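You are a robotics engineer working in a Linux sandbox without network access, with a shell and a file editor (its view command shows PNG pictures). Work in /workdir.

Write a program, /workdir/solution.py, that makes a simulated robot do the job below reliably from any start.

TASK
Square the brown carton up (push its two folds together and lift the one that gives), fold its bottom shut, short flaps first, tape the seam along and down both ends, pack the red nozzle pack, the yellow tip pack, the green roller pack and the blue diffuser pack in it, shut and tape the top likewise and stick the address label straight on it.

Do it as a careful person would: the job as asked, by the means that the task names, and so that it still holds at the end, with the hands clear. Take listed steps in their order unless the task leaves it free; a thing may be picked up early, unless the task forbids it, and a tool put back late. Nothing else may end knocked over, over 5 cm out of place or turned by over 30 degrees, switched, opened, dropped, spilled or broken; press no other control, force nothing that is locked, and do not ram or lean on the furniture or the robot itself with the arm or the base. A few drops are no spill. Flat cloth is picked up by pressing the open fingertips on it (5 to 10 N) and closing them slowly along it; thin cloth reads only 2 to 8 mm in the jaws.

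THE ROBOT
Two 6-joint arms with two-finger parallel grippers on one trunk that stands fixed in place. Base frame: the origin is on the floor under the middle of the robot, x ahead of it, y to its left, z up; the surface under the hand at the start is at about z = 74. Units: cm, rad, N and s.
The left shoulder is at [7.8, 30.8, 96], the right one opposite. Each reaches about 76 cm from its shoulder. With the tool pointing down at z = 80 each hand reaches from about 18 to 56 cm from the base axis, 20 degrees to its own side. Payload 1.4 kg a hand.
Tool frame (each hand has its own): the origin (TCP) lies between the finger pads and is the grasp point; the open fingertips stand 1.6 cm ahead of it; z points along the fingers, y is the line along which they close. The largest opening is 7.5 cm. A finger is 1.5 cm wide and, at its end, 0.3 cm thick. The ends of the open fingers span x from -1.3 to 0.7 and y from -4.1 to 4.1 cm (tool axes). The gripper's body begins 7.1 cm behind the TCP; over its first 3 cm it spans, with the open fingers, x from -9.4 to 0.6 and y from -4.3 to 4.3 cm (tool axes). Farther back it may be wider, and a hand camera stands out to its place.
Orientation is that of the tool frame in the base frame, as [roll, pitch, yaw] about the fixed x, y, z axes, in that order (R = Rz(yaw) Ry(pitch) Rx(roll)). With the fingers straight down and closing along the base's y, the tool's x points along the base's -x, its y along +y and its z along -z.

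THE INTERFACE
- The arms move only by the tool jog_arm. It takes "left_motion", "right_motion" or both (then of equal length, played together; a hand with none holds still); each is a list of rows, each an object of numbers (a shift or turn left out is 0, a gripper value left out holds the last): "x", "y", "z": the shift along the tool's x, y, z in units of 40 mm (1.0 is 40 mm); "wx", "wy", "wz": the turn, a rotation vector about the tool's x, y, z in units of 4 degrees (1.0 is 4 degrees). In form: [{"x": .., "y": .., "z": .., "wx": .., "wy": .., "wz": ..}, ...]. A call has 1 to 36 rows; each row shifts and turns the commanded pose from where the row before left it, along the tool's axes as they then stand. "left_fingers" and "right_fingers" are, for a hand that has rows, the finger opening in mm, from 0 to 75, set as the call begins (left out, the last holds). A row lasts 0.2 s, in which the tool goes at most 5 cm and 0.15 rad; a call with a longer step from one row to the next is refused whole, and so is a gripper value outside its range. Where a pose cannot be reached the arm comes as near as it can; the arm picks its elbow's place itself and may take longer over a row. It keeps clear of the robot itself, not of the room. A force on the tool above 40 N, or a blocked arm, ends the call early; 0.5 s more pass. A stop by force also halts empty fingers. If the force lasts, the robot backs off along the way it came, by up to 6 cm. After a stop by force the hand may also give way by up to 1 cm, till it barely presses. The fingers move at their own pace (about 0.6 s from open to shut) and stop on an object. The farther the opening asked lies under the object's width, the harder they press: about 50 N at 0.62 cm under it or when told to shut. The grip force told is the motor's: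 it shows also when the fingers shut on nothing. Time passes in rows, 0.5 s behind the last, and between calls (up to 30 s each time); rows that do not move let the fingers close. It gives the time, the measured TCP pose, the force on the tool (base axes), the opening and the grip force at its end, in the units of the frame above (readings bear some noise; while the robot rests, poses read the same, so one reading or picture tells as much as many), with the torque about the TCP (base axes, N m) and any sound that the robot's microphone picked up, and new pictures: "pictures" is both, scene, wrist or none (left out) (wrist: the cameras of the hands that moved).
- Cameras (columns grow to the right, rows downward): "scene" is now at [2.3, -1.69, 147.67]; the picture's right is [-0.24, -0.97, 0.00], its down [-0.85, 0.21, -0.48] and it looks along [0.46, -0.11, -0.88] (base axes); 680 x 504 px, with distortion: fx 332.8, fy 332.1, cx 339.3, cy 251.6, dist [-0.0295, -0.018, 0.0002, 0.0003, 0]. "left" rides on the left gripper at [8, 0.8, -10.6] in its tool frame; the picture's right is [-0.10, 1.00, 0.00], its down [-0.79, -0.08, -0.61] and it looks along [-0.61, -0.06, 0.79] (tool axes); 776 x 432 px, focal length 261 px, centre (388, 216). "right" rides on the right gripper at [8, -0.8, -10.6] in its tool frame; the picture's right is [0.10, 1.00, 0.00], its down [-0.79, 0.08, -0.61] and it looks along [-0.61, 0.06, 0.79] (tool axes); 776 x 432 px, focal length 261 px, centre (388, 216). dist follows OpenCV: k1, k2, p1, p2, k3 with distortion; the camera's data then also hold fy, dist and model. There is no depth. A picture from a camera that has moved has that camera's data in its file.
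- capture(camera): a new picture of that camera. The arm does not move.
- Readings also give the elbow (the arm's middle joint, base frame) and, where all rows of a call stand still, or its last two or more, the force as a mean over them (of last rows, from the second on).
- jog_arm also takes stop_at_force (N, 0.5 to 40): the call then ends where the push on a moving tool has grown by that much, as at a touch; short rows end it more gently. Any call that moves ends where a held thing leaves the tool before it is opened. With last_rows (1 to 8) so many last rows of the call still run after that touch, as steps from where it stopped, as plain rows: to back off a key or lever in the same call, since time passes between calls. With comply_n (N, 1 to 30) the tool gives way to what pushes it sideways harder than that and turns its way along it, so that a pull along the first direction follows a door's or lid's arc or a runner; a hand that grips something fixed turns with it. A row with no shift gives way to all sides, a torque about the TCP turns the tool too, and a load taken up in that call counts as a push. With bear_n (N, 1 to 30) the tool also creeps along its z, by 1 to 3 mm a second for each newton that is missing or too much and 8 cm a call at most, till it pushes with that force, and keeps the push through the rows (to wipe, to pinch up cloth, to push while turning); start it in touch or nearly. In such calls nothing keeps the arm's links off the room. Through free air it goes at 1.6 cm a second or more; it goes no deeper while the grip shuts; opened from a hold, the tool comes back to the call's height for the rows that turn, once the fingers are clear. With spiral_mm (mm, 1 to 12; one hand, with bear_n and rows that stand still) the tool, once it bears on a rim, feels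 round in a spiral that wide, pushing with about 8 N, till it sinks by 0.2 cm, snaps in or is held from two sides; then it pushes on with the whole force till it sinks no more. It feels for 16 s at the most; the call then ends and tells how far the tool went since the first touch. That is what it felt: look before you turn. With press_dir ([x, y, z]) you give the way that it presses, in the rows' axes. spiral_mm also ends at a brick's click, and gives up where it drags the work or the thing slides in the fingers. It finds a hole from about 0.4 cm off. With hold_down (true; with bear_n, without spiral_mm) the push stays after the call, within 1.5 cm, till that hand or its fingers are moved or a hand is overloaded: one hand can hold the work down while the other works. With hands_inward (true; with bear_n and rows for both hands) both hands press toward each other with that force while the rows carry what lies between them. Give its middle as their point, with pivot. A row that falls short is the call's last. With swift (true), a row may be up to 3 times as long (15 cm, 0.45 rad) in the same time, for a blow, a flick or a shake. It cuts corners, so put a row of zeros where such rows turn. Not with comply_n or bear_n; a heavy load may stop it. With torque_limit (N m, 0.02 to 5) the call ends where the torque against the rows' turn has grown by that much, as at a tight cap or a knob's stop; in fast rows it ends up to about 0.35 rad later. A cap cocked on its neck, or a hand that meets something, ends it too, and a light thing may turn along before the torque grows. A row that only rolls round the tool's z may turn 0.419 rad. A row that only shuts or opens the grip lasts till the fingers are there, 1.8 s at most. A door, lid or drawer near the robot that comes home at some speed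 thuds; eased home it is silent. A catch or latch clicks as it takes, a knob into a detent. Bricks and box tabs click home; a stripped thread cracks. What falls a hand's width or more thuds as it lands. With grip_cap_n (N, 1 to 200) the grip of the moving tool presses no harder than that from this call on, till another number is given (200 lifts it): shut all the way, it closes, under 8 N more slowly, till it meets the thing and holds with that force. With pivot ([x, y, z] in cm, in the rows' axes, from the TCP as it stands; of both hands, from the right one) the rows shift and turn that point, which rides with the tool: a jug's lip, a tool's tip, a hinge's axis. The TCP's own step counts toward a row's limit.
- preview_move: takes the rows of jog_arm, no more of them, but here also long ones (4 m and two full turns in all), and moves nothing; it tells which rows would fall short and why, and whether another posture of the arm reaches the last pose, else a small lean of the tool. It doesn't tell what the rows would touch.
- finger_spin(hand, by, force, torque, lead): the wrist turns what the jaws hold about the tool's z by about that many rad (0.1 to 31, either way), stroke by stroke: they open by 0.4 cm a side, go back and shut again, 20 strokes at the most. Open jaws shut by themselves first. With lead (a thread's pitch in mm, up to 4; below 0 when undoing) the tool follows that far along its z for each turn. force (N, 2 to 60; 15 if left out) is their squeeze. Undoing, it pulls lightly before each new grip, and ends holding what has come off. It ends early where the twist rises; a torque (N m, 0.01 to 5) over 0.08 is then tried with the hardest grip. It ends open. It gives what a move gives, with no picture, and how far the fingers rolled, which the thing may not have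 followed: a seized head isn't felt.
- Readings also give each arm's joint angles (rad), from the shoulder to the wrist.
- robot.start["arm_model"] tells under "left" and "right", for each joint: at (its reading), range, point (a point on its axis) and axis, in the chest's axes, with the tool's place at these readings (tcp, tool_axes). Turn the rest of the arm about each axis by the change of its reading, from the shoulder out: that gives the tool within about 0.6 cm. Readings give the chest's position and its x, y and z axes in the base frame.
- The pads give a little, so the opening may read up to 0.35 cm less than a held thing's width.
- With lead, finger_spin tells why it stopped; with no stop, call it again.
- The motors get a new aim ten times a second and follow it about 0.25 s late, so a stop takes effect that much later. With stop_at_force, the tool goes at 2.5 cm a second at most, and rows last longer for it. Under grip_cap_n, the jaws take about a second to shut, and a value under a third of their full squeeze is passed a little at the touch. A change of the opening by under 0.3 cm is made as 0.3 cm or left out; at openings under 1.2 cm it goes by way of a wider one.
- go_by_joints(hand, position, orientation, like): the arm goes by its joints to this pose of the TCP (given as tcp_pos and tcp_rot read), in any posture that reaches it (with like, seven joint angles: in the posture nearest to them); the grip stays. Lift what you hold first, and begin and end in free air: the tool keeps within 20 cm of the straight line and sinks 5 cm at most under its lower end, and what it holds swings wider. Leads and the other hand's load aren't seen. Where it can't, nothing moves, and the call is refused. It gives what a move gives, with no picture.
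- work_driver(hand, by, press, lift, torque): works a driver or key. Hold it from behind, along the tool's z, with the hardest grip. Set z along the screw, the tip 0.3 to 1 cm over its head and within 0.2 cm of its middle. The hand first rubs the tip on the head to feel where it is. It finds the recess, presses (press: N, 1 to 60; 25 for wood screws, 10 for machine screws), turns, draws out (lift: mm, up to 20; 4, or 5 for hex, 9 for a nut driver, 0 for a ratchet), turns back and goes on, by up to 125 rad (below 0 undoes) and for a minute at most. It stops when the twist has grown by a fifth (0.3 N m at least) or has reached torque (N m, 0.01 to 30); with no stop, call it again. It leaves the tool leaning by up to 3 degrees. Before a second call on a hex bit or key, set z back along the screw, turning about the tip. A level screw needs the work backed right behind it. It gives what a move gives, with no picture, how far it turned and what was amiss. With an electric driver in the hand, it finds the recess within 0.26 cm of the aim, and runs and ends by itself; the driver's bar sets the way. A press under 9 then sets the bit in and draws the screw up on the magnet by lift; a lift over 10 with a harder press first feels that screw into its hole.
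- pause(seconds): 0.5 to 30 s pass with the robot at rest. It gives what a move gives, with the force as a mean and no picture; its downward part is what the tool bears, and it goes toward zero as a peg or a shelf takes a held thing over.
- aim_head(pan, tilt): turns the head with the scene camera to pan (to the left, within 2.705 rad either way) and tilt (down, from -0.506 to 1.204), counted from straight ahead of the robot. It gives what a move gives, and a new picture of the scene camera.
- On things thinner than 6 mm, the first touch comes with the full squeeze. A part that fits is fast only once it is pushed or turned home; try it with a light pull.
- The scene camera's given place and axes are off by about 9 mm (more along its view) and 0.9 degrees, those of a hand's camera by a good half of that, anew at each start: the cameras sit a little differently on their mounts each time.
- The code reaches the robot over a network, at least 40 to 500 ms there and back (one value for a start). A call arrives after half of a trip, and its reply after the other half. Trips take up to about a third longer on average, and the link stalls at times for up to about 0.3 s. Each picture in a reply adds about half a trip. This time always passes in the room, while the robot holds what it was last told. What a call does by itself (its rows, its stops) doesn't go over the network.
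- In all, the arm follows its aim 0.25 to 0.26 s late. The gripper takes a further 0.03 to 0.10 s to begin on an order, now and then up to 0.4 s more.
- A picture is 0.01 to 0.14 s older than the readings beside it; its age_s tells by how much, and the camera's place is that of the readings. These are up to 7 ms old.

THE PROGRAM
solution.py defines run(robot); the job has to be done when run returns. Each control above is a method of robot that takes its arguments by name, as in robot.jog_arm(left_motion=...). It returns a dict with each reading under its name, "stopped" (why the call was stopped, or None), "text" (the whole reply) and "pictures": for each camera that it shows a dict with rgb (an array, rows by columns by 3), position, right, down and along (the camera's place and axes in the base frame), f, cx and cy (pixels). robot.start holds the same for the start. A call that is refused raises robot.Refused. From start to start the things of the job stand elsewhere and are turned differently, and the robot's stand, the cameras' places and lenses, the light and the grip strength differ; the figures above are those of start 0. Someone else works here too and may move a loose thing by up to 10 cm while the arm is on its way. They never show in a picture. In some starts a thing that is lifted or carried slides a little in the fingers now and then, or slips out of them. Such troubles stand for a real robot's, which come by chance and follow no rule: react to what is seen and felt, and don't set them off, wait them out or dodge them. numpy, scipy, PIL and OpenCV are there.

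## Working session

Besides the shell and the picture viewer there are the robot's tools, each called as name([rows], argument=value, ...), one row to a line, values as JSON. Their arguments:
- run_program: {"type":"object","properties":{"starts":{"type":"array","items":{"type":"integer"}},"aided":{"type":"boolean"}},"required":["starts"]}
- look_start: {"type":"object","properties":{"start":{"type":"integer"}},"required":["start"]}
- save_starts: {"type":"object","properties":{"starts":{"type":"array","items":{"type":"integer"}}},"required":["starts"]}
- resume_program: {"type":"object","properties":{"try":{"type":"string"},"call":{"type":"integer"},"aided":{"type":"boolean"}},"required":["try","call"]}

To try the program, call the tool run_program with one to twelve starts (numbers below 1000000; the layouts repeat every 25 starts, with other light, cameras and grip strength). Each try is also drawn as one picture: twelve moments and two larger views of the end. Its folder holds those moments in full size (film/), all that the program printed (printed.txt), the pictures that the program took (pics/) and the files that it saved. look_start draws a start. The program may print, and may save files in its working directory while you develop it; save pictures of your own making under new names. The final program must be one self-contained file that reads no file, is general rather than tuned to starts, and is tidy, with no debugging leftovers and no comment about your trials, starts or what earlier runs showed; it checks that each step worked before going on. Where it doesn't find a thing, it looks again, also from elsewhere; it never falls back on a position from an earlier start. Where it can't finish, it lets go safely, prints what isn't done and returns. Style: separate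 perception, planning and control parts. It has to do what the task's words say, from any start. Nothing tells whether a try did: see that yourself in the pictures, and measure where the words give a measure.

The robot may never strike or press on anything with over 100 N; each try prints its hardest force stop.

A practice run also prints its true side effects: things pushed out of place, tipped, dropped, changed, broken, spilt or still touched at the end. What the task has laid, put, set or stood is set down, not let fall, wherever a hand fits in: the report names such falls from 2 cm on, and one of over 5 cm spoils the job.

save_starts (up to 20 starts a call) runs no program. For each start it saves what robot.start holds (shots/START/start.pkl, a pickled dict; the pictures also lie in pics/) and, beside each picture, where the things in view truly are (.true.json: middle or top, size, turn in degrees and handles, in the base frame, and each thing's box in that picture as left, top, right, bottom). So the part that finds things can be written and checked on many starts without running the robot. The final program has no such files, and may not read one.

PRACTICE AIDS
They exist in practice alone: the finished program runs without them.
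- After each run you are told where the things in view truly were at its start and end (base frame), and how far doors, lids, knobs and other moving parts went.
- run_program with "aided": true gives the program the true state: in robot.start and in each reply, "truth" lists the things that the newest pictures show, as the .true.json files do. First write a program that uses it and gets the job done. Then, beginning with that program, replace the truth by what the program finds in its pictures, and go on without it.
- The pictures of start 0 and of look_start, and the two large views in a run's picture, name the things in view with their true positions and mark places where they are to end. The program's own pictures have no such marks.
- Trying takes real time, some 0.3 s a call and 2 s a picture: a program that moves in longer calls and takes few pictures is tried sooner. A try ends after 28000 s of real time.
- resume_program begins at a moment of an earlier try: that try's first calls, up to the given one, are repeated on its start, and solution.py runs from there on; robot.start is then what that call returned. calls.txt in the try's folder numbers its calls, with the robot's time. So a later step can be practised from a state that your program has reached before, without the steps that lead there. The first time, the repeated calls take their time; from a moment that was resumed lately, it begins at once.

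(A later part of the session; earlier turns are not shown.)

run_program(starts=[9,100,101,103,104,105,106,107,108,110,111,116], aided=true)

```text
start 9: the program ran to its end; ended at 1501 s after 546 calls; force stops 0; side effects: none; picture: runs/116_start9/film.png
truly, at the start (base frame, cm): brown carton middle [49.3, -23.9, 74.2], turned -88.0 degrees; red nozzle pack middle [42.9, -2.6, 75.5], turned 29.0 degrees; brown carton inside top [44.8, -24.0, 81.8], turned -88.0 degrees; yellow tip pack middle [59.0, -1.7, 75.4], turned -5.0 degrees; green roller pack middle [70.2, -3.0, 75.6], turned 174.0 degrees; blue diffuser pack middle [42.8, 22.8, 75.5], turned 62.0 degrees; address label middle [58.0, 14.9, 81.5], turned -103.0 degrees; brown carton left bottom flap middle [40.7, -20.6, 74.8], turned to 0.0 degrees (shut 90.0, open 0.0); brown carton front bottom flap middle [40.4, -24.2, 74.2], turned to 0.0 degrees (shut 90.0, open 0.0); brown carton left wall middle [49.2, -20.4, 74.8], turned to 2.0 degrees (shut 90.0, open 0.0); brown carton back bottom flap middle [40.8, -39.1, 75.1], turned to 0.0 degrees (shut 90.0, open 0.0); brown carton left top flap middle [57.7, -20.1, 74.8], turned to 0.0 degrees (shut 90.0, open 0.0); brown carton front top flap middle [58.1, -23.6, 74.2], turned to 0.0 degrees (shut 90.0, open 0.0); brown carton back wall middle [49.7, -38.9, 75.1], turned to 178.0 degrees (shut 90.0, open 0.0); brown carton back top flap middle [58.6, -38.6, 75.1], turned to 0.0 degrees (shut 90.0, open 0.0)
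truly, at the end (base frame, cm): brown carton middle [52.5, -18.2, 79.2], turned -88.0 degrees; red nozzle pack middle [42.0, -18.4, 76.0], turned -86.0 degrees; yellow tip pack middle [49.1, -25.8, 76.1], turned -87.0 degrees; green roller pack middle [42.3, -25.6, 76.3], turned -178.0 degrees; address label middle [44.6, -18.9, 84.5], turned -178.0 degrees; brown carton right top flap middle [45.0, -26.1, 83.9], turned to 90.0 degrees (shut 90.0, open 0.0); brown carton right wall middle [45.3, -29.9, 79.2], turned to 88.3 degrees (shut 90.0, open 0.0); brown carton back top flap middle [41.0, -19.1, 84.3], turned to 89.9 degrees (shut 90.0, open 0.0); brown carton back wall middle [37.2, -19.3, 79.2], turned to 91.7 degrees (shut 90.0, open 0.0); brown carton right bottom flap middle [45.0, -26.1, 74.5], turned to 89.7 degrees (shut 90.0, open 0.0)
truly, parts that move: brown carton left bottom flap turns from 90 (shut) to 0 (open) degrees: 0 at the start, 0 to 161.5 on the way, 89.7 at the end; brown carton front bottom flap turns from 90 (shut) to 0 (open) degrees: 0 at the start, -0.2 to 90.5 on the way, 90 at the end; brown carton left wall turns from 90 (shut) to 0 (open) degrees: 2 at the start, 2 to 135 on the way, 88.3 at the end; brown carton back bottom flap turns from 90 (shut) to 0 (open) degrees: 0 at the start, -15.5 to 90.7 on the way, 90 at the end; brown carton left top flap turns from 90 (shut) to 0 (open) degrees: 0 at the start, 0 to 160.1 on the way, 97.3 at the end; brown carton front top flap turns from 90 (shut) to 0 (open) degrees: 0 at the start, -12.5 to 90.3 on the way, 90.3 at the end; brown carton back wall turns from 90 (shut) to 0 (open) degrees: 178 at the start, 45 to 178 on the way, 91.7 at the end; brown carton back top flap turns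 from 90 (shut) to 0 (open) degrees: 0 at the start, -24.1 to 90.3 on the way, 89.9 at the end
DONE | 1499 s, 546 calls, 110 pics | ['a move was stopped: stopped in row 11 (left hand): the arm was blocked; the commanded pose is now the measured one @ send < <genexpr>', 'a move was stopped: stopped in row 1 (left hand): the arm was blocked (hand on something outside); the commanded pose is now the measured one @ send < <genexpr>']

start 100: the program ran to its end; ended at 1447 s after 524 calls; force stops 0; side effects: none; picture: runs/116_start100/film.png
truly, at the start (base frame, cm): brown carton middle [43.6, -23.1, 74.2], turned -72.0 degrees; red nozzle pack middle [43.4, -3.7, 75.5], turned 99.0 degrees; brown carton inside top [39.4, -24.6, 81.8], turned -72.0 degrees; yellow tip pack middle [39.0, 8.3, 75.4], turned -92.0 degrees; green roller pack middle [61.9, 4.9, 75.6], turned 133.0 degrees; blue diffuser pack middle [54.4, 15.4, 75.5], turned 33.0 degrees; address label middle [73.7, -6.7, 81.5], turned -87.0 degrees; brown carton left bottom flap middle [34.4, -22.5, 74.8], turned to 0.0 degrees (shut 90.0, open 0.0); brown carton front bottom flap middle [35.2, -25.9, 74.2], turned to 0.0 degrees (shut 90.0, open 0.0); brown carton left wall middle [42.5, -19.8, 74.8], turned to 2.0 degrees (shut 90.0, open 0.0); brown carton back bottom flap middle [39.9, -40.2, 75.1], turned to 0.0 degrees (shut 90.0, open 0.0); brown carton left top flap middle [50.6, -17.1, 74.8], turned to 0.0 degrees (shut 90.0, open 0.0); brown carton front top flap middle [52.0, -20.4, 74.2], turned to 0.0 degrees (shut 90.0, open 0.0); brown carton back wall middle [48.3, -37.4, 75.1], turned to 178.0 degrees (shut 90.0, open 0.0); brown carton back top flap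 middle [56.7, -34.6, 75.1], turned to 0.0 degrees (shut 90.0, open 0.0)
truly, at the end (base frame, cm): brown carton middle [50.0, -21.2, 79.2], turned -93.0 degrees; red nozzle pack middle [40.1, -20.5, 76.2], turned -93.0 degrees; yellow tip pack middle [45.9, -28.8, 76.1], turned 88.0 degrees; green roller pack middle [39.0, -27.2, 76.3], turned 87.0 degrees; address label middle [42.9, -21.7, 84.5], turned 176.0 degrees; brown carton right wall middle [41.6, -32.1, 79.2], turned to 88.2 degrees (shut 90.0, open 0.0); brown carton right top flap middle [41.7, -28.3, 83.9], turned to 89.9 degrees (shut 90.0, open 0.0); brown carton back top flap middle [38.4, -20.9, 84.3], turned to 90.1 degrees (shut 90.0, open 0.0); brown carton back wall middle [34.6, -20.7, 79.2], turned to 91.8 degrees (shut 90.0, open 0.0); brown carton right bottom flap middle [41.7, -28.3, 74.5], turned to 89.7 degrees (shut 90.0, open 0.0); brown carton front top flap middle [46.1, -21.0, 84.3], turned to 90.2 degrees (shut 90.0, open 0.0)
truly, parts that move: brown carton left bottom flap turns from 90 (shut) to 0 (open) degrees: 0 at the start, 0 to 161.4 on the way, 89.7 at the end; brown carton front bottom flap turns from 90 (shut) to 0 (open) degrees: 0 at the start, 0 to 90.5 on the way, 90 at the end; brown carton left wall turns from 90 (shut) to 0 (open) degrees: 2 at the start, 2 to 135 on the way, 88.2 at the end; brown carton back bottom flap turns from 90 (shut) to 0 (open) degrees: 0 at the start, -15.6 to 90.7 on the way, 90 at the end; brown carton left top flap turns from 90 (shut) to 0 (open) degrees: 0 at the start, 0 to 158.7 on the way, 96.2 at the end; brown carton front top flap turns from 90 (shut) to 0 (open) degrees: 0 at the start, -12.4 to 90.4 on the way,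 90.2 at the end; brown carton back wall turns from 90 (shut) to 0 (open) degrees: 178 at the start, 45 to 178 on the way, 91.8 at the end; brown carton back top flap turns from 90 (shut) to 0 (open) degrees: 0 at the start, -21.9 to 90.4 on the way, 90.1 at the end
DONE | 1445 s, 524 calls, 103 pics | []

start 101: the program ran to its end; ended at 1136 s after 496 calls; force stops 0; side effects: none; picture: runs/116_start101/film.png
truly, at the start (base frame, cm): brown carton middle [51.5, -12.5, 74.2], turned -90.0 degrees; red nozzle pack middle [38.6, 6.5, 75.5], turned 79.0 degrees; brown carton inside top [47.0, -12.5, 81.8], turned -90.0 degrees; yellow tip pack middle [55.0, 19.5, 75.4], turned 113.0 degrees; green roller pack middle [53.9, 2.6, 75.6], turned 44.0 degrees; blue diffuser pack middle [39.2, 27.7, 75.5], turned 110.0 degrees; address label middle [69.0, 13.0, 81.5], turned -90.0 degrees; brown carton left bottom flap middle [43.0, -9.0, 74.8], turned to 0.0 degrees (shut 90.0, open 0.0); brown carton front bottom flap middle [42.6, -12.5, 74.2], turned to 0.0 degrees (shut 90.0, open 0.0); brown carton left wall middle [51.5, -9.0, 74.8], turned to 2.0 degrees (shut 90.0, open 0.0); brown carton back bottom flap middle [42.6, -27.5, 75.1], turned to 0.0 degrees (shut 90.0, open 0.0); brown carton back wall middle [51.5, -27.5, 75.1], turned to 178.0 degrees (shut 90.0, open 0.0); brown carton left top flap middle [60.0, -9.0, 74.8], turned to 0.0 degrees (shut 90.0, open 0.0); brown carton front top flap middle [60.4, -12.5, 74.2], turned to 0.0 degrees (shut 90.0, open 0.0); brown carton back top flap middle [60.4, -27.5, 75.1], turned to 0.0 degrees (shut 90.0, open 0.0)
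truly, at the end (base frame, cm): red nozzle pack middle [39.8, -11.6, 76.0], turned -93.0 degrees; yellow tip pack middle [46.0, -19.3, 76.1], turned 88.0 degrees; green roller pack middle [38.9, -18.0, 76.3], turned -6.0 degrees; blue diffuser pack middle [46.8, -12.1, 76.0], turned -96.0 degrees; address label middle [42.9, -12.3, 84.5], turned 177.0 degrees; brown carton right wall middle [41.6, -23.3, 79.2], turned to 88.4 degrees (shut 90.0, open 0.0); brown carton right top flap middle [41.8, -19.4, 83.9], turned to 90.0 degrees (shut 90.0, open 0.0); red tape gun middle [53.1, -54.0, 76.9], turned 8.0 degrees; brown carton right bottom flap middle [41.8, -19.4, 74.5], turned to 89.7 degrees (shut 90.0, open 0.0); brown carton back top flap middle [38.6, -12.0, 84.3], turned to 90.2 degrees (shut 90.0, open 0.0); brown carton back wall middle [34.8, -11.7, 79.2], turned to 91.6 degrees (shut 90.0, open 0.0)
truly, parts that move: brown carton left bottom flap turns from 90 (shut) to 0 (open) degrees: 0 at the start, 0 to 162 on the way, 89.7 at the end; brown carton front bottom flap turns from 90 (shut) to 0 (open) degrees: 0 at the start, -1.5 to 90.6 on the way, 90 at the end; brown carton left wall turns from 90 (shut) to 0 (open) degrees: 2 at the start, 2 to 135 on the way, 88.4 at the end; brown carton back bottom flap turns from 90 (shut) to 0 (open) degrees: 0 at the start, -16.5 to 90.6 on the way, 90 at the end; brown carton back wall turns from 90 (shut) to 0 (open) degrees: 178 at the start, 45 to 178 on the way, 91.6 at the end; brown carton left top flap turns from 90 (shut) to 0 (open) degrees: 0 at the start, 0 to 159.3 on the way, 96.7 at the end; brown carton front top flap turns from 90 (shut) to 0 (open) degrees: 0 at the start, -13.3 to 90.4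 on the way, 90.3 at the end; brown carton back top flap turns from 90 (shut) to 0 (open) degrees: 0 at the start, -22.3 to 90.4 on the way, 90.2 at the end
DONE | 1135 s, 496 calls, 97 pics | []

start 103: the program ran to its end; ended at 1344 s after 525 calls; force stops 0; side effects: none; picture: runs/116_start103/film.png
truly, at the start (base frame, cm): brown carton middle [38.7, -19.5, 74.2], turned -80.0 degrees; red nozzle pack middle [55.0, -3.6, 75.5], turned 16.0 degrees; brown carton inside top [34.3, -20.3, 81.8], turned -80.0 degrees; yellow tip pack middle [34.5, -1.4, 75.4], turned 147.0 degrees; green roller pack middle [42.4, -2.2, 75.6], turned 8.0 degrees; blue diffuser pack middle [45.7, 17.2, 75.5], turned 76.0 degrees; address label middle [66.6, 5.0, 81.5], turned -67.0 degrees; brown carton left bottom flap middle [29.7, -17.6, 74.8], turned to 0.0 degrees (shut 90.0, open 0.0); brown carton front bottom flap middle [29.9, -21.1, 74.2], turned to 0.0 degrees (shut 90.0, open 0.0); brown carton left wall middle [38.0, -16.0, 74.8], turned to 2.0 degrees (shut 90.0, open 0.0); brown carton back bottom flap middle [32.6, -35.8, 75.1], turned to 0.0 degrees (shut 90.0, open 0.0); brown carton back wall middle [41.4, -34.2, 75.1], turned to 178.0 degrees (shut 90.0, open 0.0); brown carton left top flap middle [46.4, -14.5, 74.8], turned to 0.0 degrees (shut 90.0, open 0.0); brown carton front top flap middle [47.4, -17.9, 74.2], turned to 0.0 degrees (shut 90.0, open 0.0); brown carton back top flap middle [50.1, -32.6, 75.1], turned to 0.0 degrees (shut 90.0, open 0.0)
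truly, at the end (base frame, cm): brown carton middle [48.9, -20.2, 79.2], turned -61.0 degrees; red nozzle pack middle [39.9, -25.0, 76.0], turned -60.0 degrees; yellow tip pack middle [49.7, -28.7, 76.1], turned -61.0 degrees; green roller pack middle [43.0, -31.5, 76.3], turned 28.0 degrees; blue diffuser pack middle [46.0, -21.9, 76.0], turned -60.0 degrees; address label middle [42.2, -24.2, 84.5], turned -152.0 degrees; brown carton back wall middle [35.6, -27.9, 79.2], turned to 91.7 degrees (shut 90.0, open 0.0); brown carton back top flap middle [39.0, -26.1, 84.3], turned to 90.3 degrees (shut 90.0, open 0.0); brown carton right top flap middle [45.7, -30.6, 83.9], turned to 90.0 degrees (shut 90.0, open 0.0); brown carton right wall middle [47.6, -33.9, 79.2], turned to 88.3 degrees (shut 90.0, open 0.0); brown carton right bottom flap middle [45.7, -30.6, 74.5], turned to 89.7 degrees (shut 90.0, open 0.0); brown carton front top flap middle [45.6, -22.0, 84.3], turned to 90.3 degrees (shut 90.0, open 0.0); brown carton left top flap middle [38.8, -17.5, 83.4], turned to 97.4 degrees (shut 90.0, open 0.0); brown carton left wall middle [36.9, -14.2, 79.2], turned to 88.3 degrees (shut 90.0, open 0.0)
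truly, parts that move: brown carton left bottom flap turns from 90 (shut) to 0 (open) degrees: 0 at the start, 0 to 161.5 on the way, 89.7 at the end; brown carton front bottom flap turns from 90 (shut) to 0 (open) degrees: 0 at the start, -1.5 to 90.5 on the way, 90 at the end; brown carton left wall turns from 90 (shut) to 0 (open) degrees: 2 at the start, 2 to 135 on the way, 88.3 at the end; brown carton back bottom flap turns from 90 (shut) to 0 (open) degrees: 0 at the start, -15.7 to 90.8 on the way, 90 at the end; brown carton back wall turns from 90 (shut) to 0 (open) degrees: 178 at the start, 45 to 178 on the way, 91.7 at the end; brown carton left top flap turns from 90 (shut) to 0 (open) degrees: 0 at the start, 0 to 160.4 on the way, 97.4 at the end; brown carton front top flap turns from 90 (shut) to 0 (open) degrees: 0 at the start, -11.8 to 90.4 on the way, 90.3 at the end; brown carton back top flap turns from 90 (shut) to 0 (open) degrees: 0 at the start, -21.6 to 90.4 on the way, 90.3 at the end
DONE | 1343 s, 525 calls, 106 pics | ['the carton has moved @ approach < squeeze_along']

start 104: the program ran to its end; ended at 679 s after 236 calls; force stops 2, the hardest at 40 N; side effects: none; picture: runs/116_start104/film.png
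truly, at the start (base frame, cm): brown carton middle [41.4, -6.8, 74.2], turned -93.0 degrees; red nozzle pack middle [61.3, -0.6, 75.5], turned 33.0 degrees; brown carton inside top [36.9, -6.6, 81.8], turned -93.0 degrees; yellow tip pack middle [41.9, 13.9, 75.4], turned -52.0 degrees; green roller pack middle [30.9, 11.7, 75.6], turned 7.0 degrees; blue diffuser pack middle [47.0, 24.9, 75.5], turned -159.0 degrees; address label middle [59.0, 13.0, 81.5], turned -90.0 degrees; brown carton front bottom flap middle [32.5, -6.4, 74.2], turned to 0.0 degrees (shut 90.0, open 0.0); brown carton left bottom flap middle [33.1, -2.9, 74.8], turned to 0.0 degrees (shut 90.0, open 0.0); brown carton back bottom flap middle [31.8, -21.4, 75.1], turned to 0.0 degrees (shut 90.0, open 0.0); brown carton left wall middle [41.6, -3.3, 74.8], turned to 2.0 degrees (shut 90.0, open 0.0); brown carton back wall middle [40.7, -21.8, 75.1], turned to 178.0 degrees (shut 90.0, open 0.0); brown carton left top flap middle [50.0, -3.7, 74.8], turned to 0.0 degrees (shut 90.0, open 0.0); brown carton front top flap middle [50.3, -7.2, 74.2], turned to 0.0 degrees (shut 90.0, open 0.0); brown carton back top flap middle [49.6, -22.2, 75.1], turned to 0.0 degrees (shut 90.0, open 0.0); label feeder middle [61.6, 13.0, 77.7], turned -90.0 degrees
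truly, at the end (base frame, cm): brown carton middle [33.3, -2.0, 86.6], turned -90.0 degrees; red nozzle pack middle [58.5, 29.6, 75.5], turned 44.0 degrees; brown carton inside top [41.0, -2.0, 91.1], turned -90.0 degrees; yellow tip pack middle [51.1, 37.4, 75.4], turned -91.0 degrees; green roller pack middle [41.1, 37.3, 75.6], turned 43.0 degrees; blue diffuser pack middle [46.6, 27.3, 75.5], turned -167.0 degrees; address label middle [59.0, 13.0, 81.5], turned -90.0 degrees; red tape gun middle [43.9, -53.6, 76.9], turned 10.0 degrees; brown carton right bottom flap middle [40.8, -14.4, 95.1], turned to 0.2 degrees (shut 90.0, open 0.0); brown carton right wall middle [40.8, -14.4, 86.6], turned to 80.7 degrees (shut 90.0, open 0.0)
truly, parts that move: brown carton front bottom flap turns from 90 (shut) to 0 (open) degrees: 0 at the start, 0 to 0.2 on the way, 0.2 at the end; brown carton left bottom flap turns from 90 (shut) to 0 (open) degrees: 0 at the start, 0 to 0 on the way, 0 at the end; brown carton back bottom flap turns from 90 (shut) to 0 (open) degrees: 0 at the start, -23.7 to 3.8 on the way, -2.6 at the end; brown carton left wall turns from 90 (shut) to 0 (open) degrees: 2 at the start, 2 to 135 on the way, 80.7 at the end; brown carton back wall turns from 90 (shut) to 0 (open) degrees: 178 at the start, 45 to 178 on the way, 99.3 at the end; brown carton left top flap turns from 90 (shut) to 0 (open) degrees: 0 at the start, 0 to 0.1 on the way, 0 at the end; brown carton front top flap turns from 90 (shut) to 0 (open) degrees: 0 at the start, 0 to 0.3 on the way, 0.3 at the end; brown carton back top flap turns from 90 (shut) to 0 (open) degrees: 0 at the start, 0 to 0.1 on the way, 0 at the end
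FAILED standing it bottom up: the box cannot be shifted | 679 s, 236 calls, 77 pics | ['a move was stopped: stopped in row 10 (left hand): the force on the tool passed its limit at 40 N (the readings are from after the stop); the commanded pose is now the measured one @ send < <genexpr>', 'a move was stopped: stopped in row 7 (left hand): the force on the tool passed its limit at 40 N (the readings are from after the stop); the commanded pose is now the measured one @ send < <genexpr>', 'the blue pack has moved @ see_pack_below < take_pack', 'the box has not rolled @ roll_box < stand_bottom_up', 'the box cannot be shifted @ shift_box < roll_box', 'the box cannot be shifted @ shift_box < roll_box', 'the box cannot be shifted @ shift_box < roll_box']

start 105: the program ran to its end; ended at 1110 s after 482 calls; force stops 0; side effects: none; picture: runs/116_start105/film.png
truly, at the start (base frame, cm): brown carton middle [43.0, -13.4, 74.2], turned -96.0 degrees; red nozzle pack middle [39.0, 21.1, 75.5], turned -96.0 degrees; brown carton inside top [38.5, -13.0, 81.8], turned -96.0 degrees; yellow tip pack middle [34.0, 10.4, 75.4], turned -117.0 degrees; green roller pack middle [51.1, 8.7, 75.6], turned 92.0 degrees; blue diffuser pack middle [47.7, 25.8, 75.5], turned -115.0 degrees; address label middle [67.2, 13.6, 81.5], turned -99.0 degrees; brown carton left bottom flap middle [34.9, -9.1, 74.8], turned to 0.0 degrees (shut 90.0, open 0.0); brown carton front bottom flap middle [34.1, -12.5, 74.2], turned to 0.0 degrees (shut 90.0, open 0.0); brown carton left wall middle [43.3, -9.9, 74.8], turned to 2.0 degrees (shut 90.0, open 0.0); brown carton back bottom flap middle [32.7, -27.5, 75.1], turned to 0.0 degrees (shut 90.0, open 0.0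); brown carton back wall middle [41.5, -28.3, 75.1], turned to 178.0 degrees (shut 90.0, open 0.0); brown carton left top flap middle [51.8, -10.7, 74.8], turned to 0.0 degrees (shut 90.0, open 0.0); brown carton front top flap middle [51.8, -14.3, 74.2], turned to 0.0 degrees (shut 90.0, open 0.0); brown carton back top flap middle [50.4, -29.2, 75.1], turned to 0.0 degrees (shut 90.0, open 0.0)
truly, at the end (base frame, cm): brown carton middle [45.6, -3.2, 79.2], turned -31.0 degrees; red nozzle pack middle [40.0, -12.2, 76.0], turned -29.0 degrees; yellow tip pack middle [50.1, -9.9, 76.1], turned 153.0 degrees; green roller pack middle [46.4, -15.8, 76.3], turned 149.0 degrees; blue diffuser pack middle [44.0, -6.0, 76.0], turned 151.0 degrees; address label middle [42.0, -9.7, 84.5], turned -121.0 degrees; brown carton back wall middle [38.0, -16.5, 79.2], turned to 91.7 degrees (shut 90.0, open 0.0); brown carton back top flap middle [40.0, -13.3, 84.3], turned to 89.9 degrees (shut 90.0, open 0.0)
truly, parts that move: brown carton left bottom flap turns from 90 (shut) to 0 (open) degrees: 0 at the start, 0 to 161.7 on the way, 89.7 at the end; brown carton front bottom flap turns from 90 (shut) to 0 (open) degrees: 0 at the start, -1.3 to 90.5 on the way, 90 at the end; brown carton left wall turns from 90 (shut) to 0 (open) degrees: 2 at the start, 2 to 135 on the way, 88.3 at the end; brown carton back bottom flap turns from 90 (shut) to 0 (open) degrees: 0 at the start, -10.6 to 90.8 on the way, 90 at the end; brown carton back wall turns from 90 (shut) to 0 (open) degrees: 178 at the start, 45 to 178 on the way, 91.7 at the end; brown carton left top flap turns from 90 (shut) to 0 (open) degrees: 0 at the start, 0 to 160.2 on the way, 97.4 at the end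; brown carton front top flap turns from 90 (shut) to 0 (open) degrees: 0 at the start, -14 to 90.5 on the way, 90.4 at the end; brown carton back top flap turns from 90 (shut) to 0 (open) degrees: 0 at the start, -23.7 to 90.4 on the way, 89.9 at the end
DONE | 1109 s, 482 calls, 96 pics | []

start 106: the program ran to its end; ended at 1200 s after 512 calls; force stops 0; side effects: none; picture: runs/116_start106/film.png
truly, at the start (base frame, cm): brown carton middle [44.1, -27.9, 74.2], turned -75.0 degrees; red nozzle pack middle [40.5, -5.5, 75.5], turned -46.0 degrees; brown carton inside top [39.8, -29.1, 81.8], turned -75.0 degrees; yellow tip pack middle [48.8, 20.5, 75.4], turned -120.0 degrees; green roller pack middle [51.9, -3.3, 75.6], turned -78.0 degrees; blue diffuser pack middle [58.0, 7.0, 75.5], turned -93.0 degrees; address label middle [70.0, 1.4, 81.5], turned -124.0 degrees; brown carton left bottom flap middle [35.0, -26.7, 74.8], turned to 0.0 degrees (shut 90.0, open 0.0); brown carton front bottom flap middle [35.5, -30.2, 74.2], turned to 0.0 degrees (shut 90.0, open 0.0); brown carton left wall middle [43.2, -24.5, 74.8], turned to 2.0 degrees (shut 90.0, open 0.0); brown carton left top flap middle [51.4, -22.3, 74.8], turned to 0.0 degrees (shut 90.0, open 0.0); brown carton front top flap middle [52.7, -25.6, 74.2], turned to 0.0 degrees (shut 90.0, open 0.0); brown carton back bottom flap middle [39.4, -44.7, 75.1], turned to 0.0 degrees (shut 90.0, open 0.0); brown carton back wall middle [47.9, -42.4, 75.1], turned to 178.0 degrees (shut 90.0, open 0.0); brown carton back top flap middle [56.5, -40.1, 75.1], turned to 0.0 degrees (shut 90.0, open 0.0)
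truly, at the end (base frame, cm): red nozzle pack middle [39.3, -11.9, 76.0], turned 87.0 degrees; yellow tip pack middle [45.5, -20.1, 76.1], turned 86.0 degrees; green roller pack middle [38.7, -19.3, 76.3], turned 175.0 degrees; blue diffuser pack middle [46.1, -12.2, 76.0], turned -88.0 degrees; address label middle [41.6, -12.8, 84.5], turned 176.0 degrees; brown carton right wall middle [41.1, -23.6, 79.2], turned to 88.3 degrees (shut 90.0, open 0.0); brown carton right top flap middle [41.3, -19.8, 83.9], turned to 89.9 degrees (shut 90.0, open 0.0); brown carton right bottom flap middle [41.3, -19.8, 74.5], turned to 89.7 degrees (shut 90.0, open 0.0); brown carton back top flap middle [38.2, -12.3, 84.3], turned to 90.2 degrees (shut 90.0, open 0.0); brown carton back wall middle [34.4, -12.0, 79.2], turned to 91.7 degrees (shut 90.0, open 0.0)
truly, parts that move: brown carton left bottom flap turns from 90 (shut) to 0 (open) degrees: 0 at the start, 0 to 161.8 on the way, 89.7 at the end; brown carton front bottom flap turns from 90 (shut) to 0 (open) degrees: 0 at the start, 0 to 90.5 on the way, 90 at the end; brown carton left wall turns from 90 (shut) to 0 (open) degrees: 2 at the start, 2 to 135 on the way, 88.3 at the end; brown carton left top flap turns from 90 (shut) to 0 (open) degrees: 0 at the start, 0 to 160.5 on the way, 97.5 at the end; brown carton front top flap turns from 90 (shut) to 0 (open) degrees: 0 at the start, -13.2 to 90.4 on the way, 90.3 at the end; brown carton back bottom flap turns from 90 (shut) to 0 (open) degrees: 0 at the start, -14.4 to 90.7 on the way, 90 at the end; brown carton back wall turns from 90 (shut) to 0 (open) degrees: 178 at the start, 45 to 178 on the way, 91.7 at the end; brown carton back top flap turns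 from 90 (shut) to 0 (open) degrees: 0 at the start, -22.8 to 90.4 on the way, 90.2 at the end
DONE | 1200 s, 512 calls, 102 pics | []

start 107: the program ran to its end; ended at 1172 s after 501 calls; force stops 0; side effects: none; picture: runs/116_start107/film.png
truly, at the start (base frame, cm): brown carton middle [47.1, -26.2, 74.2], turned -11.0 degrees; red nozzle pack middle [39.2, -2.4, 75.5], turned -101.0 degrees; brown carton inside top [46.3, -30.6, 81.8], turned -11.0 degrees; yellow tip pack middle [36.7, 19.0, 75.4], turned 133.0 degrees; green roller pack middle [51.5, 20.7, 75.6], turned 102.0 degrees; blue diffuser pack middle [46.3, 9.3, 75.5], turned 16.0 degrees; address label middle [61.9, 1.8, 81.5], turned -108.0 degrees; brown carton left bottom flap middle [42.1, -33.9, 74.8], turned to 0.0 degrees (shut 90.0, open 0.0); brown carton left wall middle [43.6, -25.6, 74.8], turned to 2.0 degrees (shut 90.0, open 0.0); brown carton front bottom flap middle [45.5, -35.0, 74.2], turned to 0.0 degrees (shut 90.0, open 0.0); brown carton left top flap middle [45.2, -17.2, 74.8], turned to 0.0 degrees (shut 90.0, open 0.0); brown carton front top flap middle [48.7, -17.5, 74.2], turned to 0.0 degrees (shut 90.0, open 0.0); brown carton back bottom flap middle [60.2, -37.7, 75.1], turned to 0.0 degrees (shut 90.0, open 0.0); brown carton back wall middle [61.8, -29.0, 75.1], turned to 178.0 degrees (shut 90.0, open 0.0); brown carton back top flap middle [63.5, -20.2, 75.1], turned to 0.0 degrees (shut 90.0, open 0.0); brown carton right top flap middle [66.8, -21.3, 74.4], turned to -0.0 degrees (shut 90.0, open 0.0)
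truly, at the end (base frame, cm): brown carton middle [45.2, -4.5, 79.2], turned -28.0 degrees; red nozzle pack middle [40.1, -13.0, 76.1], turned -34.0 degrees; yellow tip pack middle [50.1, -11.8, 76.1], turned -25.0 degrees; green roller pack middle [45.9, -17.4, 76.3], turned 60.0 degrees; blue diffuser pack middle [43.3, -7.6, 76.0], turned -29.0 degrees; address label middle [42.1, -11.8, 84.5], turned -120.0 degrees; brown carton back wall middle [38.3, -18.3, 79.2], turned to 91.7 degrees (shut 90.0, open 0.0); brown carton back top flap middle [40.1, -14.9, 84.3], turned to 90.3 degrees (shut 90.0, open 0.0)
truly, parts that move: brown carton left bottom flap turns from 90 (shut) to 0 (open) degrees: 0 at the start, 0 to 160.6 on the way, 89.7 at the end; brown carton left wall turns from 90 (shut) to 0 (open) degrees: 2 at the start, 2 to 135 on the way, 88.3 at the end; brown carton front bottom flap turns from 90 (shut) to 0 (open) degrees: 0 at the start, 0 to 90.5 on the way, 90 at the end; brown carton left top flap turns from 90 (shut) to 0 (open) degrees: 0 at the start, -1.3 to 158.7 on the way, 96.3 at the end; brown carton front top flap turns from 90 (shut) to 0 (open) degrees: 0 at the start, -12.9 to 90.4 on the way, 90.2 at the end; brown carton back bottom flap turns from 90 (shut) to 0 (open) degrees: 0 at the start, -16 to 90.8 on the way, 90 at the end; brown carton back wall turns from 90 (shut) to 0 (open) degrees: 178 at the start, 45 to 178 on the way, 91.7 at the end; brown carton back top flap turns from 90 (shut) to 0 (open) degrees: 0 at the start, -21.8 to 90.4 on the way, 90.3 at the end
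DONE | 1172 s, 501 calls, 100 pics | []

start 108: the program ran to its end; ended at 1154 s after 492 calls; force stops 0; side effects: none; picture: runs/116_start108/film.png
truly, at the start (base frame, cm): red nozzle pack middle [50.5, 2.1, 75.5], turned 72.0 degrees; brown carton inside top [50.0, -19.9, 81.8], turned -104.0 degrees; yellow tip pack middle [41.5, 15.3, 75.4], turned 116.0 degrees; green roller pack middle [66.7, 19.4, 75.6], turned 170.0 degrees; blue diffuser pack middle [40.7, 4.6, 75.5], turned -149.0 degrees; address label middle [70.0, -2.4, 81.5], turned -72.0 degrees; brown carton front bottom flap middle [45.7, -18.8, 74.2], turned to 0.0 degrees (shut 90.0, open 0.0); brown carton left bottom flap middle [47.0, -15.5, 74.8], turned to 0.0 degrees (shut 90.0, open 0.0); brown carton back bottom flap middle [42.0, -33.3, 75.1], turned to 0.0 degrees (shut 90.0, open 0.0); brown carton right bottom flap middle [41.5, -36.8, 74.4], turned to -0.0 degrees (shut 90.0, open 0.0); brown carton left wall middle [55.2, -17.6, 74.8], turned to 2.0 degrees (shut 90.0, open 0.0); brown carton back wall middle [50.6, -35.5, 75.1], turned to 178.0 degrees (shut 90.0, open 0.0); brown carton left top flap middle [63.4, -19.7, 74.8], turned to 0.0 degrees (shut 90.0, open 0.0); brown carton front top flap middle [62.9, -23.2, 74.2], turned to 0.0 degrees (shut 90.0, open 0.0); brown carton back top flap middle [59.2, -37.7, 75.1], turned to 0.0 degrees (shut 90.0, open 0.0)
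truly, at the end (base frame, cm): red nozzle pack middle [38.6, -16.2, 76.1], turned 80.0 degrees; yellow tip pack middle [43.0, -25.0, 76.1], turned -98.0 degrees; green roller pack middle [36.4, -23.6, 76.3], turned 80.0 degrees; blue diffuser pack middle [44.7, -17.5, 76.0], turned 80.0 degrees; address label middle [39.8, -18.2, 84.5], turned 173.0 degrees; brown carton right wall middle [39.4, -28.9, 79.2], turned to 88.4 degrees (shut 90.0, open 0.0); brown carton right top flap middle [39.6, -25.1, 83.9], turned to 90.0 degrees (shut 90.0, open 0.0); brown carton back top flap middle [36.3, -17.7, 84.3], turned to 90.2 degrees (shut 90.0, open 0.0); brown carton right bottom flap middle [39.6, -25.1, 74.5], turned to 89.7 degrees (shut 90.0, open 0.0); brown carton back wall middle [32.5, -17.4, 79.2], turned to 91.6 degrees (shut 90.0, open 0.0); red tape gun middle [53.1, -59.0, 76.9], turned 20.0 degrees; brown carton front top flap middle [44.0, -17.8, 84.3], turned to 90.3 degrees (shut 90.0, open 0.0)
truly, parts that move: brown carton front bottom flap turns from 90 (shut) to 0 (open) degrees: 0 at the start, -1.5 to 90.6 on the way, 90 at the end; brown carton left bottom flap turns from 90 (shut) to 0 (open) degrees: 0 at the start, 0 to 161.4 on the way, 89.7 at the end; brown carton back bottom flap turns from 90 (shut) to 0 (open) degrees: 0 at the start, -15.5 to 90.7 on the way, 90 at the end; brown carton right bottom flap turns from 90 (shut) to 0 (open) degrees: -0 at the start, -0 to 160 on the way, 89.7 at the end; brown carton left wall turns from 90 (shut) to 0 (open) degrees: 2 at the start, 2 to 135 on the way, 88.4 at the end; brown carton back wall turns from 90 (shut) to 0 (open) degrees: 178 at the start, 45 to 178 on the way, 91.6 at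 the end; brown carton left top flap turns from 90 (shut) to 0 (open) degrees: 0 at the start, -1.5 to 159.3 on the way, 96.7 at the end; brown carton front top flap turns from 90 (shut) to 0 (open) degrees: 0 at the start, -14.9 to 90.4 on the way, 90.3 at the end
DONE | 1154 s, 492 calls, 100 pics | ['the carton has moved @ approach < spread_long_flaps']

start 110: the program ran to its end; ended at 1172 s after 472 calls; force stops 0; side effects: none; picture: runs/116_start110/film.png
truly, at the start (base frame, cm): brown carton middle [49.0, -13.0, 74.2], turned -83.0 degrees; red nozzle pack middle [39.2, 16.5, 75.5], turned 61.0 degrees; brown carton inside top [44.5, -13.5, 81.8], turned -83.0 degrees; yellow tip pack middle [34.4, 29.3, 75.4], turned 170.0 degrees; green roller pack middle [53.3, 5.9, 75.6], turned 50.0 degrees; blue diffuser pack middle [38.6, 7.0, 75.5], turned -172.0 degrees; address label middle [52.8, 19.5, 81.5], turned -79.0 degrees; brown carton left bottom flap middle [40.1, -10.5, 74.8], turned to 0.0 degrees (shut 90.0, open 0.0); brown carton front bottom flap middle [40.2, -14.1, 74.2], turned to 0.0 degrees (shut 90.0, open 0.0); label feeder middle [55.4, 20.0, 77.7], turned -79.0 degrees; brown carton left wall middle [48.5, -9.5, 74.8], turned to 2.0 degrees (shut 90.0, open 0.0); brown carton back bottom flap middle [42.0, -28.9, 75.1], turned to 0.0 degrees (shut 90.0, open 0.0); brown carton back wall middle [50.8, -27.8, 75.1], turned to 178.0 degrees (shut 90.0, open 0.0); brown carton left top flap middle [57.0, -8.4, 74.8], turned to 0.0 degrees (shut 90.0, open 0.0); brown carton front top flap middle [57.8, -11.9, 74.2], turned to 0.0 degrees (shut 90.0, open 0.0); brown carton back top flap middle [59.6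, -26.7, 75.1], turned to 0.0 degrees (shut 90.0, open 0.0)
truly, at the end (base frame, cm): brown carton middle [46.0, -5.7, 79.2], turned -30.0 degrees; red nozzle pack middle [40.9, -14.6, 76.2], turned -29.0 degrees; yellow tip pack middle [51.0, -12.6, 76.1], turned -29.0 degrees; green roller pack middle [47.0, -18.6, 76.3], turned -29.0 degrees; blue diffuser pack middle [44.3, -8.5, 76.0], turned 150.0 degrees; address label middle [42.6, -12.2, 84.5], turned -119.0 degrees; red tape gun middle [43.7, -51.9, 76.9], turned 14.0 degrees; brown carton back wall middle [38.6, -19.1, 79.2], turned to 91.5 degrees (shut 90.0, open 0.0); brown carton back top flap middle [40.5, -15.8, 84.3], turned to 90.2 degrees (shut 90.0, open 0.0)
truly, parts that move: brown carton left bottom flap turns from 90 (shut) to 0 (open) degrees: 0 at the start, 0 to 161.8 on the way, 89.7 at the end; brown carton front bottom flap turns from 90 (shut) to 0 (open) degrees: 0 at the start, 0 to 90.7 on the way, 90 at the end; brown carton left wall turns from 90 (shut) to 0 (open) degrees: 2 at the start, 2 to 135 on the way, 88.5 at the end; brown carton back bottom flap turns from 90 (shut) to 0 (open) degrees: 0 at the start, -22.9 to 90.6 on the way, 90 at the end; brown carton back wall turns from 90 (shut) to 0 (open) degrees: 178 at the start, 45 to 178 on the way, 91.5 at the end; brown carton left top flap turns from 90 (shut) to 0 (open) degrees: 0 at the start, 0 to 160.5 on the way, 97.5 at the end; brown carton front top flap turns from 90 (shut) to 0 (open) degrees: 0 at the start, -20.5 to 90.4 on the way, 90.3 at the end; brown carton back top flap turns from 90 (shut) to 0 (open) degrees: 0 at the start, -23.5 to 90.4 on the way, 90.2 at the end
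DONE | 1172 s, 472 calls, 93 pics | []

start 111: the program ran to its end; ended at 1320 s after 498 calls; force stops 0; side effects: none; picture: runs/116_start111/film.png
truly, at the start (base frame, cm): brown carton middle [46.6, -24.1, 74.2], turned 1.0 degrees; red nozzle pack middle [29.6, -8.3, 75.5], turned 49.0 degrees; brown carton inside top [46.7, -28.6, 81.8], turned 1.0 degrees; yellow tip pack middle [50.6, 9.3, 75.4], turned -176.0 degrees; green roller pack middle [32.6, 3.7, 75.6], turned -80.0 degrees; blue diffuser pack middle [41.4, 6.5, 75.5], turned -45.0 degrees; address label middle [60.4, -2.0, 81.5], turned -111.0 degrees; brown carton left wall middle [43.1, -24.1, 74.8], turned to 2.0 degrees (shut 90.0, open 0.0); brown carton left top flap middle [43.1, -15.7, 74.8], turned to 0.0 degrees (shut 90.0, open 0.0); brown carton left bottom flap middle [43.2, -32.6, 74.8], turned to 0.0 degrees (shut 90.0, open 0.0); brown carton front top flap middle [46.6, -15.2, 74.2], turned to 0.0 degrees (shut 90.0, open 0.0); brown carton front bottom flap middle [46.7, -33.0, 74.2], turned to 0.0 degrees (shut 90.0, open 0.0); brown carton back wall middle [61.6, -24.0, 75.1], turned to 178.0 degrees (shut 90.0, open 0.0); brown carton back top flap middle [61.6, -15.1, 75.1], turned to 0.0 degrees (shut 90.0, open 0.0); brown carton back bottom flap middle [61.7, -32.9, 75.1], turned to 0.0 degrees (shut 90.0, open 0.0); brown carton right top flap middle [65.1, -15.4, 74.4], turned to -0.0 degrees (shut 90.0, open 0.0)
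truly, at the end (base frame, cm): brown carton middle [46.1, -3.7, 79.2], turned -34.0 degrees; red nozzle pack middle [40.1, -11.6, 76.1], turned 144.0 degrees; yellow tip pack middle [50.1, -10.9, 76.1], turned 146.0 degrees; green roller pack middle [45.8, -16.6, 76.3], turned -126.0 degrees; blue diffuser pack middle [44.1, -6.5, 76.0], turned -34.0 degrees; address label middle [41.5, -10.3, 84.5], turned -127.0 degrees; brown carton back wall middle [37.8, -16.7, 79.2], turned to 91.7 degrees (shut 90.0, open 0.0); red tape gun middle [54.9, -57.5, 76.9], turned 29.0 degrees; brown carton back top flap middle [40.0, -13.5, 84.3], turned to 90.1 degrees (shut 90.0, open 0.0)
truly, parts that move: brown carton left wall turns from 90 (shut) to 0 (open) degrees: 2 at the start, 2 to 135 on the way, 88.3 at the end; brown carton left top flap turns from 90 (shut) to 0 (open) degrees: 0 at the start, -0.4 to 158.9 on the way, 96.5 at the end; brown carton left bottom flap turns from 90 (shut) to 0 (open) degrees: 0 at the start, 0 to 161.2 on the way, 89.7 at the end; brown carton front top flap turns from 90 (shut) to 0 (open) degrees: 0 at the start, -12.6 to 90.5 on the way, 90.4 at the end; brown carton front bottom flap turns from 90 (shut) to 0 (open) degrees: 0 at the start, 0 to 90.6 on the way, 90 at the end; brown carton back wall turns from 90 (shut) to 0 (open) degrees: 178 at the start, 45 to 178 on the way, 91.7 at the end; brown carton back top flap turns from 90 (shut) to 0 (open) degrees: 0 at the start, -21.5 to 90.4 on the way, 90.1 at the end; brown carton back bottom flap turns from 90 (shut) to 0 (open) degrees: 0 at the start, -22.4 to 90.6 on the way, 90 at the end
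DONE | 1319 s, 498 calls, 102 pics | []

start 116: the program ran to its end; ended at 1512 s after 568 calls; force stops 0; side effects: none; picture: runs/116_start116/film.png
truly, at the start (base frame, cm): brown carton middle [48.9, -17.7, 74.2], turned -69.0 degrees; red nozzle pack middle [50.1, 3.7, 75.5], turned 108.0 degrees; brown carton inside top [44.7, -19.3, 81.8], turned -69.0 degrees; yellow tip pack middle [44.4, 15.4, 75.4], turned -96.0 degrees; green roller pack middle [68.2, 2.2, 75.6], turned -80.0 degrees; blue diffuser pack middle [55.7, 16.4, 75.5], turned 139.0 degrees; address label middle [67.0, 20.6, 81.5], turned -104.0 degrees; brown carton left bottom flap middle [39.7, -17.4, 74.8], turned to 0.0 degrees (shut 90.0, open 0.0); brown carton front bottom flap middle [40.6, -20.9, 74.2], turned to 0.0 degrees (shut 90.0, open 0.0); brown carton left wall middle [47.6, -14.4, 74.8], turned to 2.0 degrees (shut 90.0, open 0.0); label feeder middle [69.5, 20.0, 77.7], turned -104.0 degrees; brown carton left top flap middle [55.6, -11.4, 74.8], turned to 0.0 degrees (shut 90.0, open 0.0); brown carton back bottom flap middle [45.8, -34.9, 75.1], turned to 0.0 degrees (shut 90.0, open 0.0); brown carton front top flap middle [57.2, -14.6, 74.2], turned to 0.0 degrees (shut 90.0, open 0.0); brown carton back wall middle [54.2, -31.8, 75.1], turned to 178.0 degrees (shut 90.0, open 0.0)
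truly, at the end (base frame, cm): red nozzle pack middle [43.6, -12.1, 76.2], turned -92.0 degrees; yellow tip pack middle [49.8, -20.3, 76.1], turned 88.0 degrees; green roller pack middle [42.8, -19.5, 76.3], turned 88.0 degrees; blue diffuser pack middle [50.5, -12.4, 76.0], turned 88.0 degrees; address label middle [45.8, -12.9, 84.5], turned 179.0 degrees; brown carton right wall middle [45.6, -23.7, 79.2], turned to 88.3 degrees (shut 90.0, open 0.0); brown carton right top flap middle [45.7, -19.9, 83.9], turned to 90.0 degrees (shut 90.0, open 0.0); red tape gun middle [56.8, -56.0, 76.9], turned 7.0 degrees
truly, parts that move: brown carton left bottom flap turns from 90 (shut) to 0 (open) degrees: 0 at the start, 0 to 160.2 on the way, 89.7 at the end; brown carton front bottom flap turns from 90 (shut) to 0 (open) degrees: 0 at the start, -2.9 to 90.5 on the way, 90 at the end; brown carton left wall turns from 90 (shut) to 0 (open) degrees: 2 at the start, 2 to 135 on the way, 88.3 at the end; brown carton left top flap turns from 90 (shut) to 0 (open) degrees: 0 at the start, 0 to 159.2 on the way, 96.7 at the end; brown carton back bottom flap turns from 90 (shut) to 0 (open) degrees: 0 at the start, -15 to 90.7 on the way, 90 at the end; brown carton front top flap turns from 90 (shut) to 0 (open) degrees: 0 at the start, -12.7 to 90.4 on the way, 90.3 at the end; brown carton back wall turns from 90 (shut) to 0 (open) degrees: 178 at the start, 45 to 178 on the way, 91.7 at the end; brown carton back top flap turns from 90 (shut) to 0 (open) degrees: 0 at the start, -24.5 to 90.3 on the way, 90.1 at the end
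DONE | 1510 s, 568 calls, 125 pics | ['the carton has moved @ approach < tuck_short_flaps', 'the carton has moved @ approach < tuck_short_flaps', 'the carton has moved @ approach < tuck_short_flaps']
```

```bash
cd /workdir; grep -n "ARM\|STEP\|TROUBLE\|STOPPED" runs/116_start104/trace.txt | cut -c1-260; grep -n "STEP 2" -A60 runs/116_start104/trace.txt | cut -c1-220
```

```text
1:=== STEP 0 finding the things at call 0
55:    ARM left [ 0.4  0.  -0.1  3.4  3.9  2.6] [ 1.3 -0.5 -0.2] [ 0.1  0.3 -0.5] [-0.1  0.4  0.3]
56:    ARM right [-0.4 -0.3  0.2 -0.9 -1.7 -1.3] [-0.  -0.5  0.1] [ 0.   0.1 -0.8] [ 0.1  0.1 -0. ]
57:=== STEP 1 squaring the carton up at call 39
109:#84 211 move<open_out<square_up L[40. 10. 75.4] F[0 3 3] g0.0 R[48.4 -27.5 82.7] F[0 -1 0] g0.6 STOPPED stopped in row 10 (left hand): the force on the tool passed its limit at 40 N (the readings are from after the stop); the commanded pose is now the meas
112:TROUBLE a move was stopped: stopped in row 10 (left hand): the force on the tool passed its limit at 40 N (the readings are from after the stop); the commanded pose is now the measured one @ send < <genexpr>
132:#98 240 move<open_out<square_up L[40. 9.7 75.5] F[0 1 0] g0.0 R[47.9 -25.3 80.7] F[2 0 0] g0.6 STOPPED stopped in row 7 (left hand): the force on the tool passed its limit at 40 N (the readings are from after the stop); the commanded pose is now the measur
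135:TROUBLE a move was stopped: stopped in row 7 (left hand): the force on the tool passed its limit at 40 N (the readings are from after the stop); the commanded pose is now the measured one @ send < <genexpr>
220:TROUBLE the blue pack has moved @ see_pack_below < take_pack
275:=== STEP 2 standing it bottom up at call 202
295:TROUBLE the box has not rolled @ roll_box < stand_bottom_up
310:TROUBLE the box cannot be shifted @ shift_box < roll_box
325:TROUBLE the box cannot be shifted @ shift_box < roll_box
340:TROUBLE the box cannot be shifted @ shift_box < roll_box
275:=== STEP 2 standing it bottom up at call 202
276---- attempt stand_bottom_up at call 202
277-#203 620 picture<scene<find<see_carton PIC
278-    find_carton  [42.   2.2 10.8 91.1] misfit 0.02 seen 0.95
279-#204 629 move<travel<approach<carry_tube L[26.9 4.5 102.4] F[0 0 1] g0.0 R[26.5 -47.7 96.9] F[2 -3 2] g0.0
280-#205 632 move<travel<approach<carry_tube L[25.2 2.5 91.8] F[0 -2 0] g0.0 R[20.1 -49.6 97.8] F[0 -1 0] g0.0
281-#206 633 move<settle<approach<carry_tube L[25.2 2.5 91.6] F[0 0 1] g7.5 R[19.8 -49.9 98. ] F[-1 0 1] g0.0
282-#207 633 picture<scene<find<see_carton PIC
283-    find_carton  [41.8  2.9 11.2 88.2] misfit 0.01 seen 0.85
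284-#208 636 move<carry_tube<roll_box<stand_bottom_up L[31.3 3.9 89.5] F[-1 1 2] g7.5
285-#209 638 move<carry_tube<roll_box<stand_bottom_up L[31.4 4.1 90.5] F[-1 1 -1] g2.5
286-#210 639 move<carry_tube<roll_box<stand_bottom_up L[32.4 3.5 93.2] F[-1 -1 1] g0.3 | C=[41.7 1.4 74.6],-79,t5 | bB=-24
287-#211 647 move<carry_tube<roll_box<stand_bottom_up L[47.9 -1. 99.8] F[-3 1 2] g0.3 | C=[34.7 -2.1 86.2],-91,t80 | bB=2 | th=81
288-#212 649 move<carry_tube<roll_box<stand_bottom_up L[48.6 -0.9 97.8] F[-6 2 1] g0.3 | C=[33.5 -2. 86.6],-91,t90
289-#213 651 move<grip<carry_tube<roll_box L[47.8 -0.5 96.9] F[0 1 0] g7.5 | bB=-3
290-#214 653 move<carry_tube<roll_box<stand_bottom_up L[47.2 1.5 104. ] F[5 -2 2] g7.5
291-#215 653 picture<scene<find<see_carton PIC
292-    find_carton  [ 43.3 -92.2  84.    1.3   0.    1.9   0.9] misfit 0.00 seen 0.72
293-#216 653 picture<scene<roll_box<stand_bottom_up PIC
294-    top_face  plain
295-TROUBLE the box has not rolled @ roll_box < stand_bottom_up
296-#217 656 move<free_hands L[47.2 1.6 103.9] F[2 -1 1] g7.5 R[19.7 -49.5 97.8] F[1 -1 1] g0.0
297-#218 661 move<travel<park<free_hands L[20. 50. 98.] F[2 1 0] g0.0 R[19.8 -49.5 97.8] F[0 1 -1] g0.0
298-#219 661 picture<scene<find<see_things PIC
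299-    find_gun  [ 44.  -53.4   9.9] misfit 0.02 seen 0.95
300-    find_label  [59.1 13.3 -1.6] misfit 0.05 seen 0.93
301-#220 661 picture<scene<find<see_things PIC
302-    find_pack red (58.6,29.6,44)(8.0, 5.4, 3.0) misfit 0.02 seen 0.87
303-    find_pack yellow (51.3,37.6,89)(6.2, 4.2, 2.8) misfit 0.02 seen 0.91
304-    find_pack green (41.2,37.3,135)(4.6, 4.6, 3.2) misfit 0.03 seen 0.86
305-    find_pack blue (46.8,27.3,15)(7.2, 3.6, 3.0) misfit 0.05 seen 0.84
306-#221 661 picture<scene<find<see_carton PIC
307-    find_carton  [ 41.1 -94.7 -12.2  90.7] misfit 0.01 seen 0.64
308-#222 661 picture<scene<find<see_carton PIC
309-    find_carton  [ 42.4 -96.2  -2.4  89.3] misfit 0.00 seen 0.72
310-TROUBLE the box cannot be shifted @ shift_box < roll_box
311-#223 666 move<free_hands L[19.9 50.1 98. ] F[0 0 0] g0.0 R[19.7 -49.2 97.7] F[2 -3 2] g0.0
312-#224 667 move<travel<park<free_hands L[19.9 50.1 98. ] F[0 -1 0] g0.0 R[19.9 -49.5 97.9] F[-1 1 -1] g0.0
313-#225 667 picture<scene<find<see_things PIC
314-    find_gun  [ 44.1 -53.4   9.9] misfit 0.02 seen 0.95
315-    find_label  [59.2 13.3 -1.5] misfit 0.05 seen 0.93
316-#226 667 picture<scene<find<see_things PIC
317-    find_pack red (58.6,29.6,44)(8.0, 5.4, 3.0) misfit 0.02 seen 0.87
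318-    find_pack yellow (51.3,37.6,88)(6.2, 4.2, 2.8) misfit 0.02 seen 0.92
319-    find_pack green (41.2,37.3,135)(4.6, 4.6, 3.2) misfit 0.03 seen 0.87
320-    find_pack blue (46.8,27.3,15)(7.2, 3.6, 3.0) misfit 0.05 seen 0.84
321-#227 667 picture<scene<find<see_carton PIC
322-    find_carton  [ 42.6 -96.4  -1.2  89.5] misfit 0.01 seen 0.73
323-#228 667 picture<scene<find<see_carton PIC
324-    find_carton  [ 42.7 -96.5  -0.6  88.7] misfit 0.00 seen 0.73
325-TROUBLE the box cannot be shifted @ shift_box < roll_box
326-#229 672 move<free_hands L[19.9 50.1 98. ] F[0 0 0] g0.0 R[19.8 -49.2 97.7] F[1 -1 0] g0.0
327-#230 673 move<travel<park<free_hands L[20. 50. 98.] F[1 0 0] g0.0 R[19.9 -49.5 97.8] F[-1 2 -2] g0.0
328-#231 673 picture<scene<find<see_things PIC
329-    find_gun  [ 44.1 -53.4   9.9] misfit 0.02 seen 0.95
330-    find_label  [59.1 13.3 -1.6] misfit 0.05 seen 0.93
331-#232 673 picture<scene<find<see_things PIC
332-    find_pack red (58.6,29.6,44)(8.0, 5.4, 3.0) misfit 0.02 seen 0.87
333-    find_pack yellow (51.3,37.6,89)(6.2, 4.2, 2.8) misfit 0.02 seen 0.91
334-    find_pack green (41.2,37.3,134)(4.6, 4.6, 3.2) misfit 0.03 seen 0.87
335-    find_pack blue (46.8,27.3,15)(7.2, 3.6, 3.0) misfit 0.05 seen 0.84
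```

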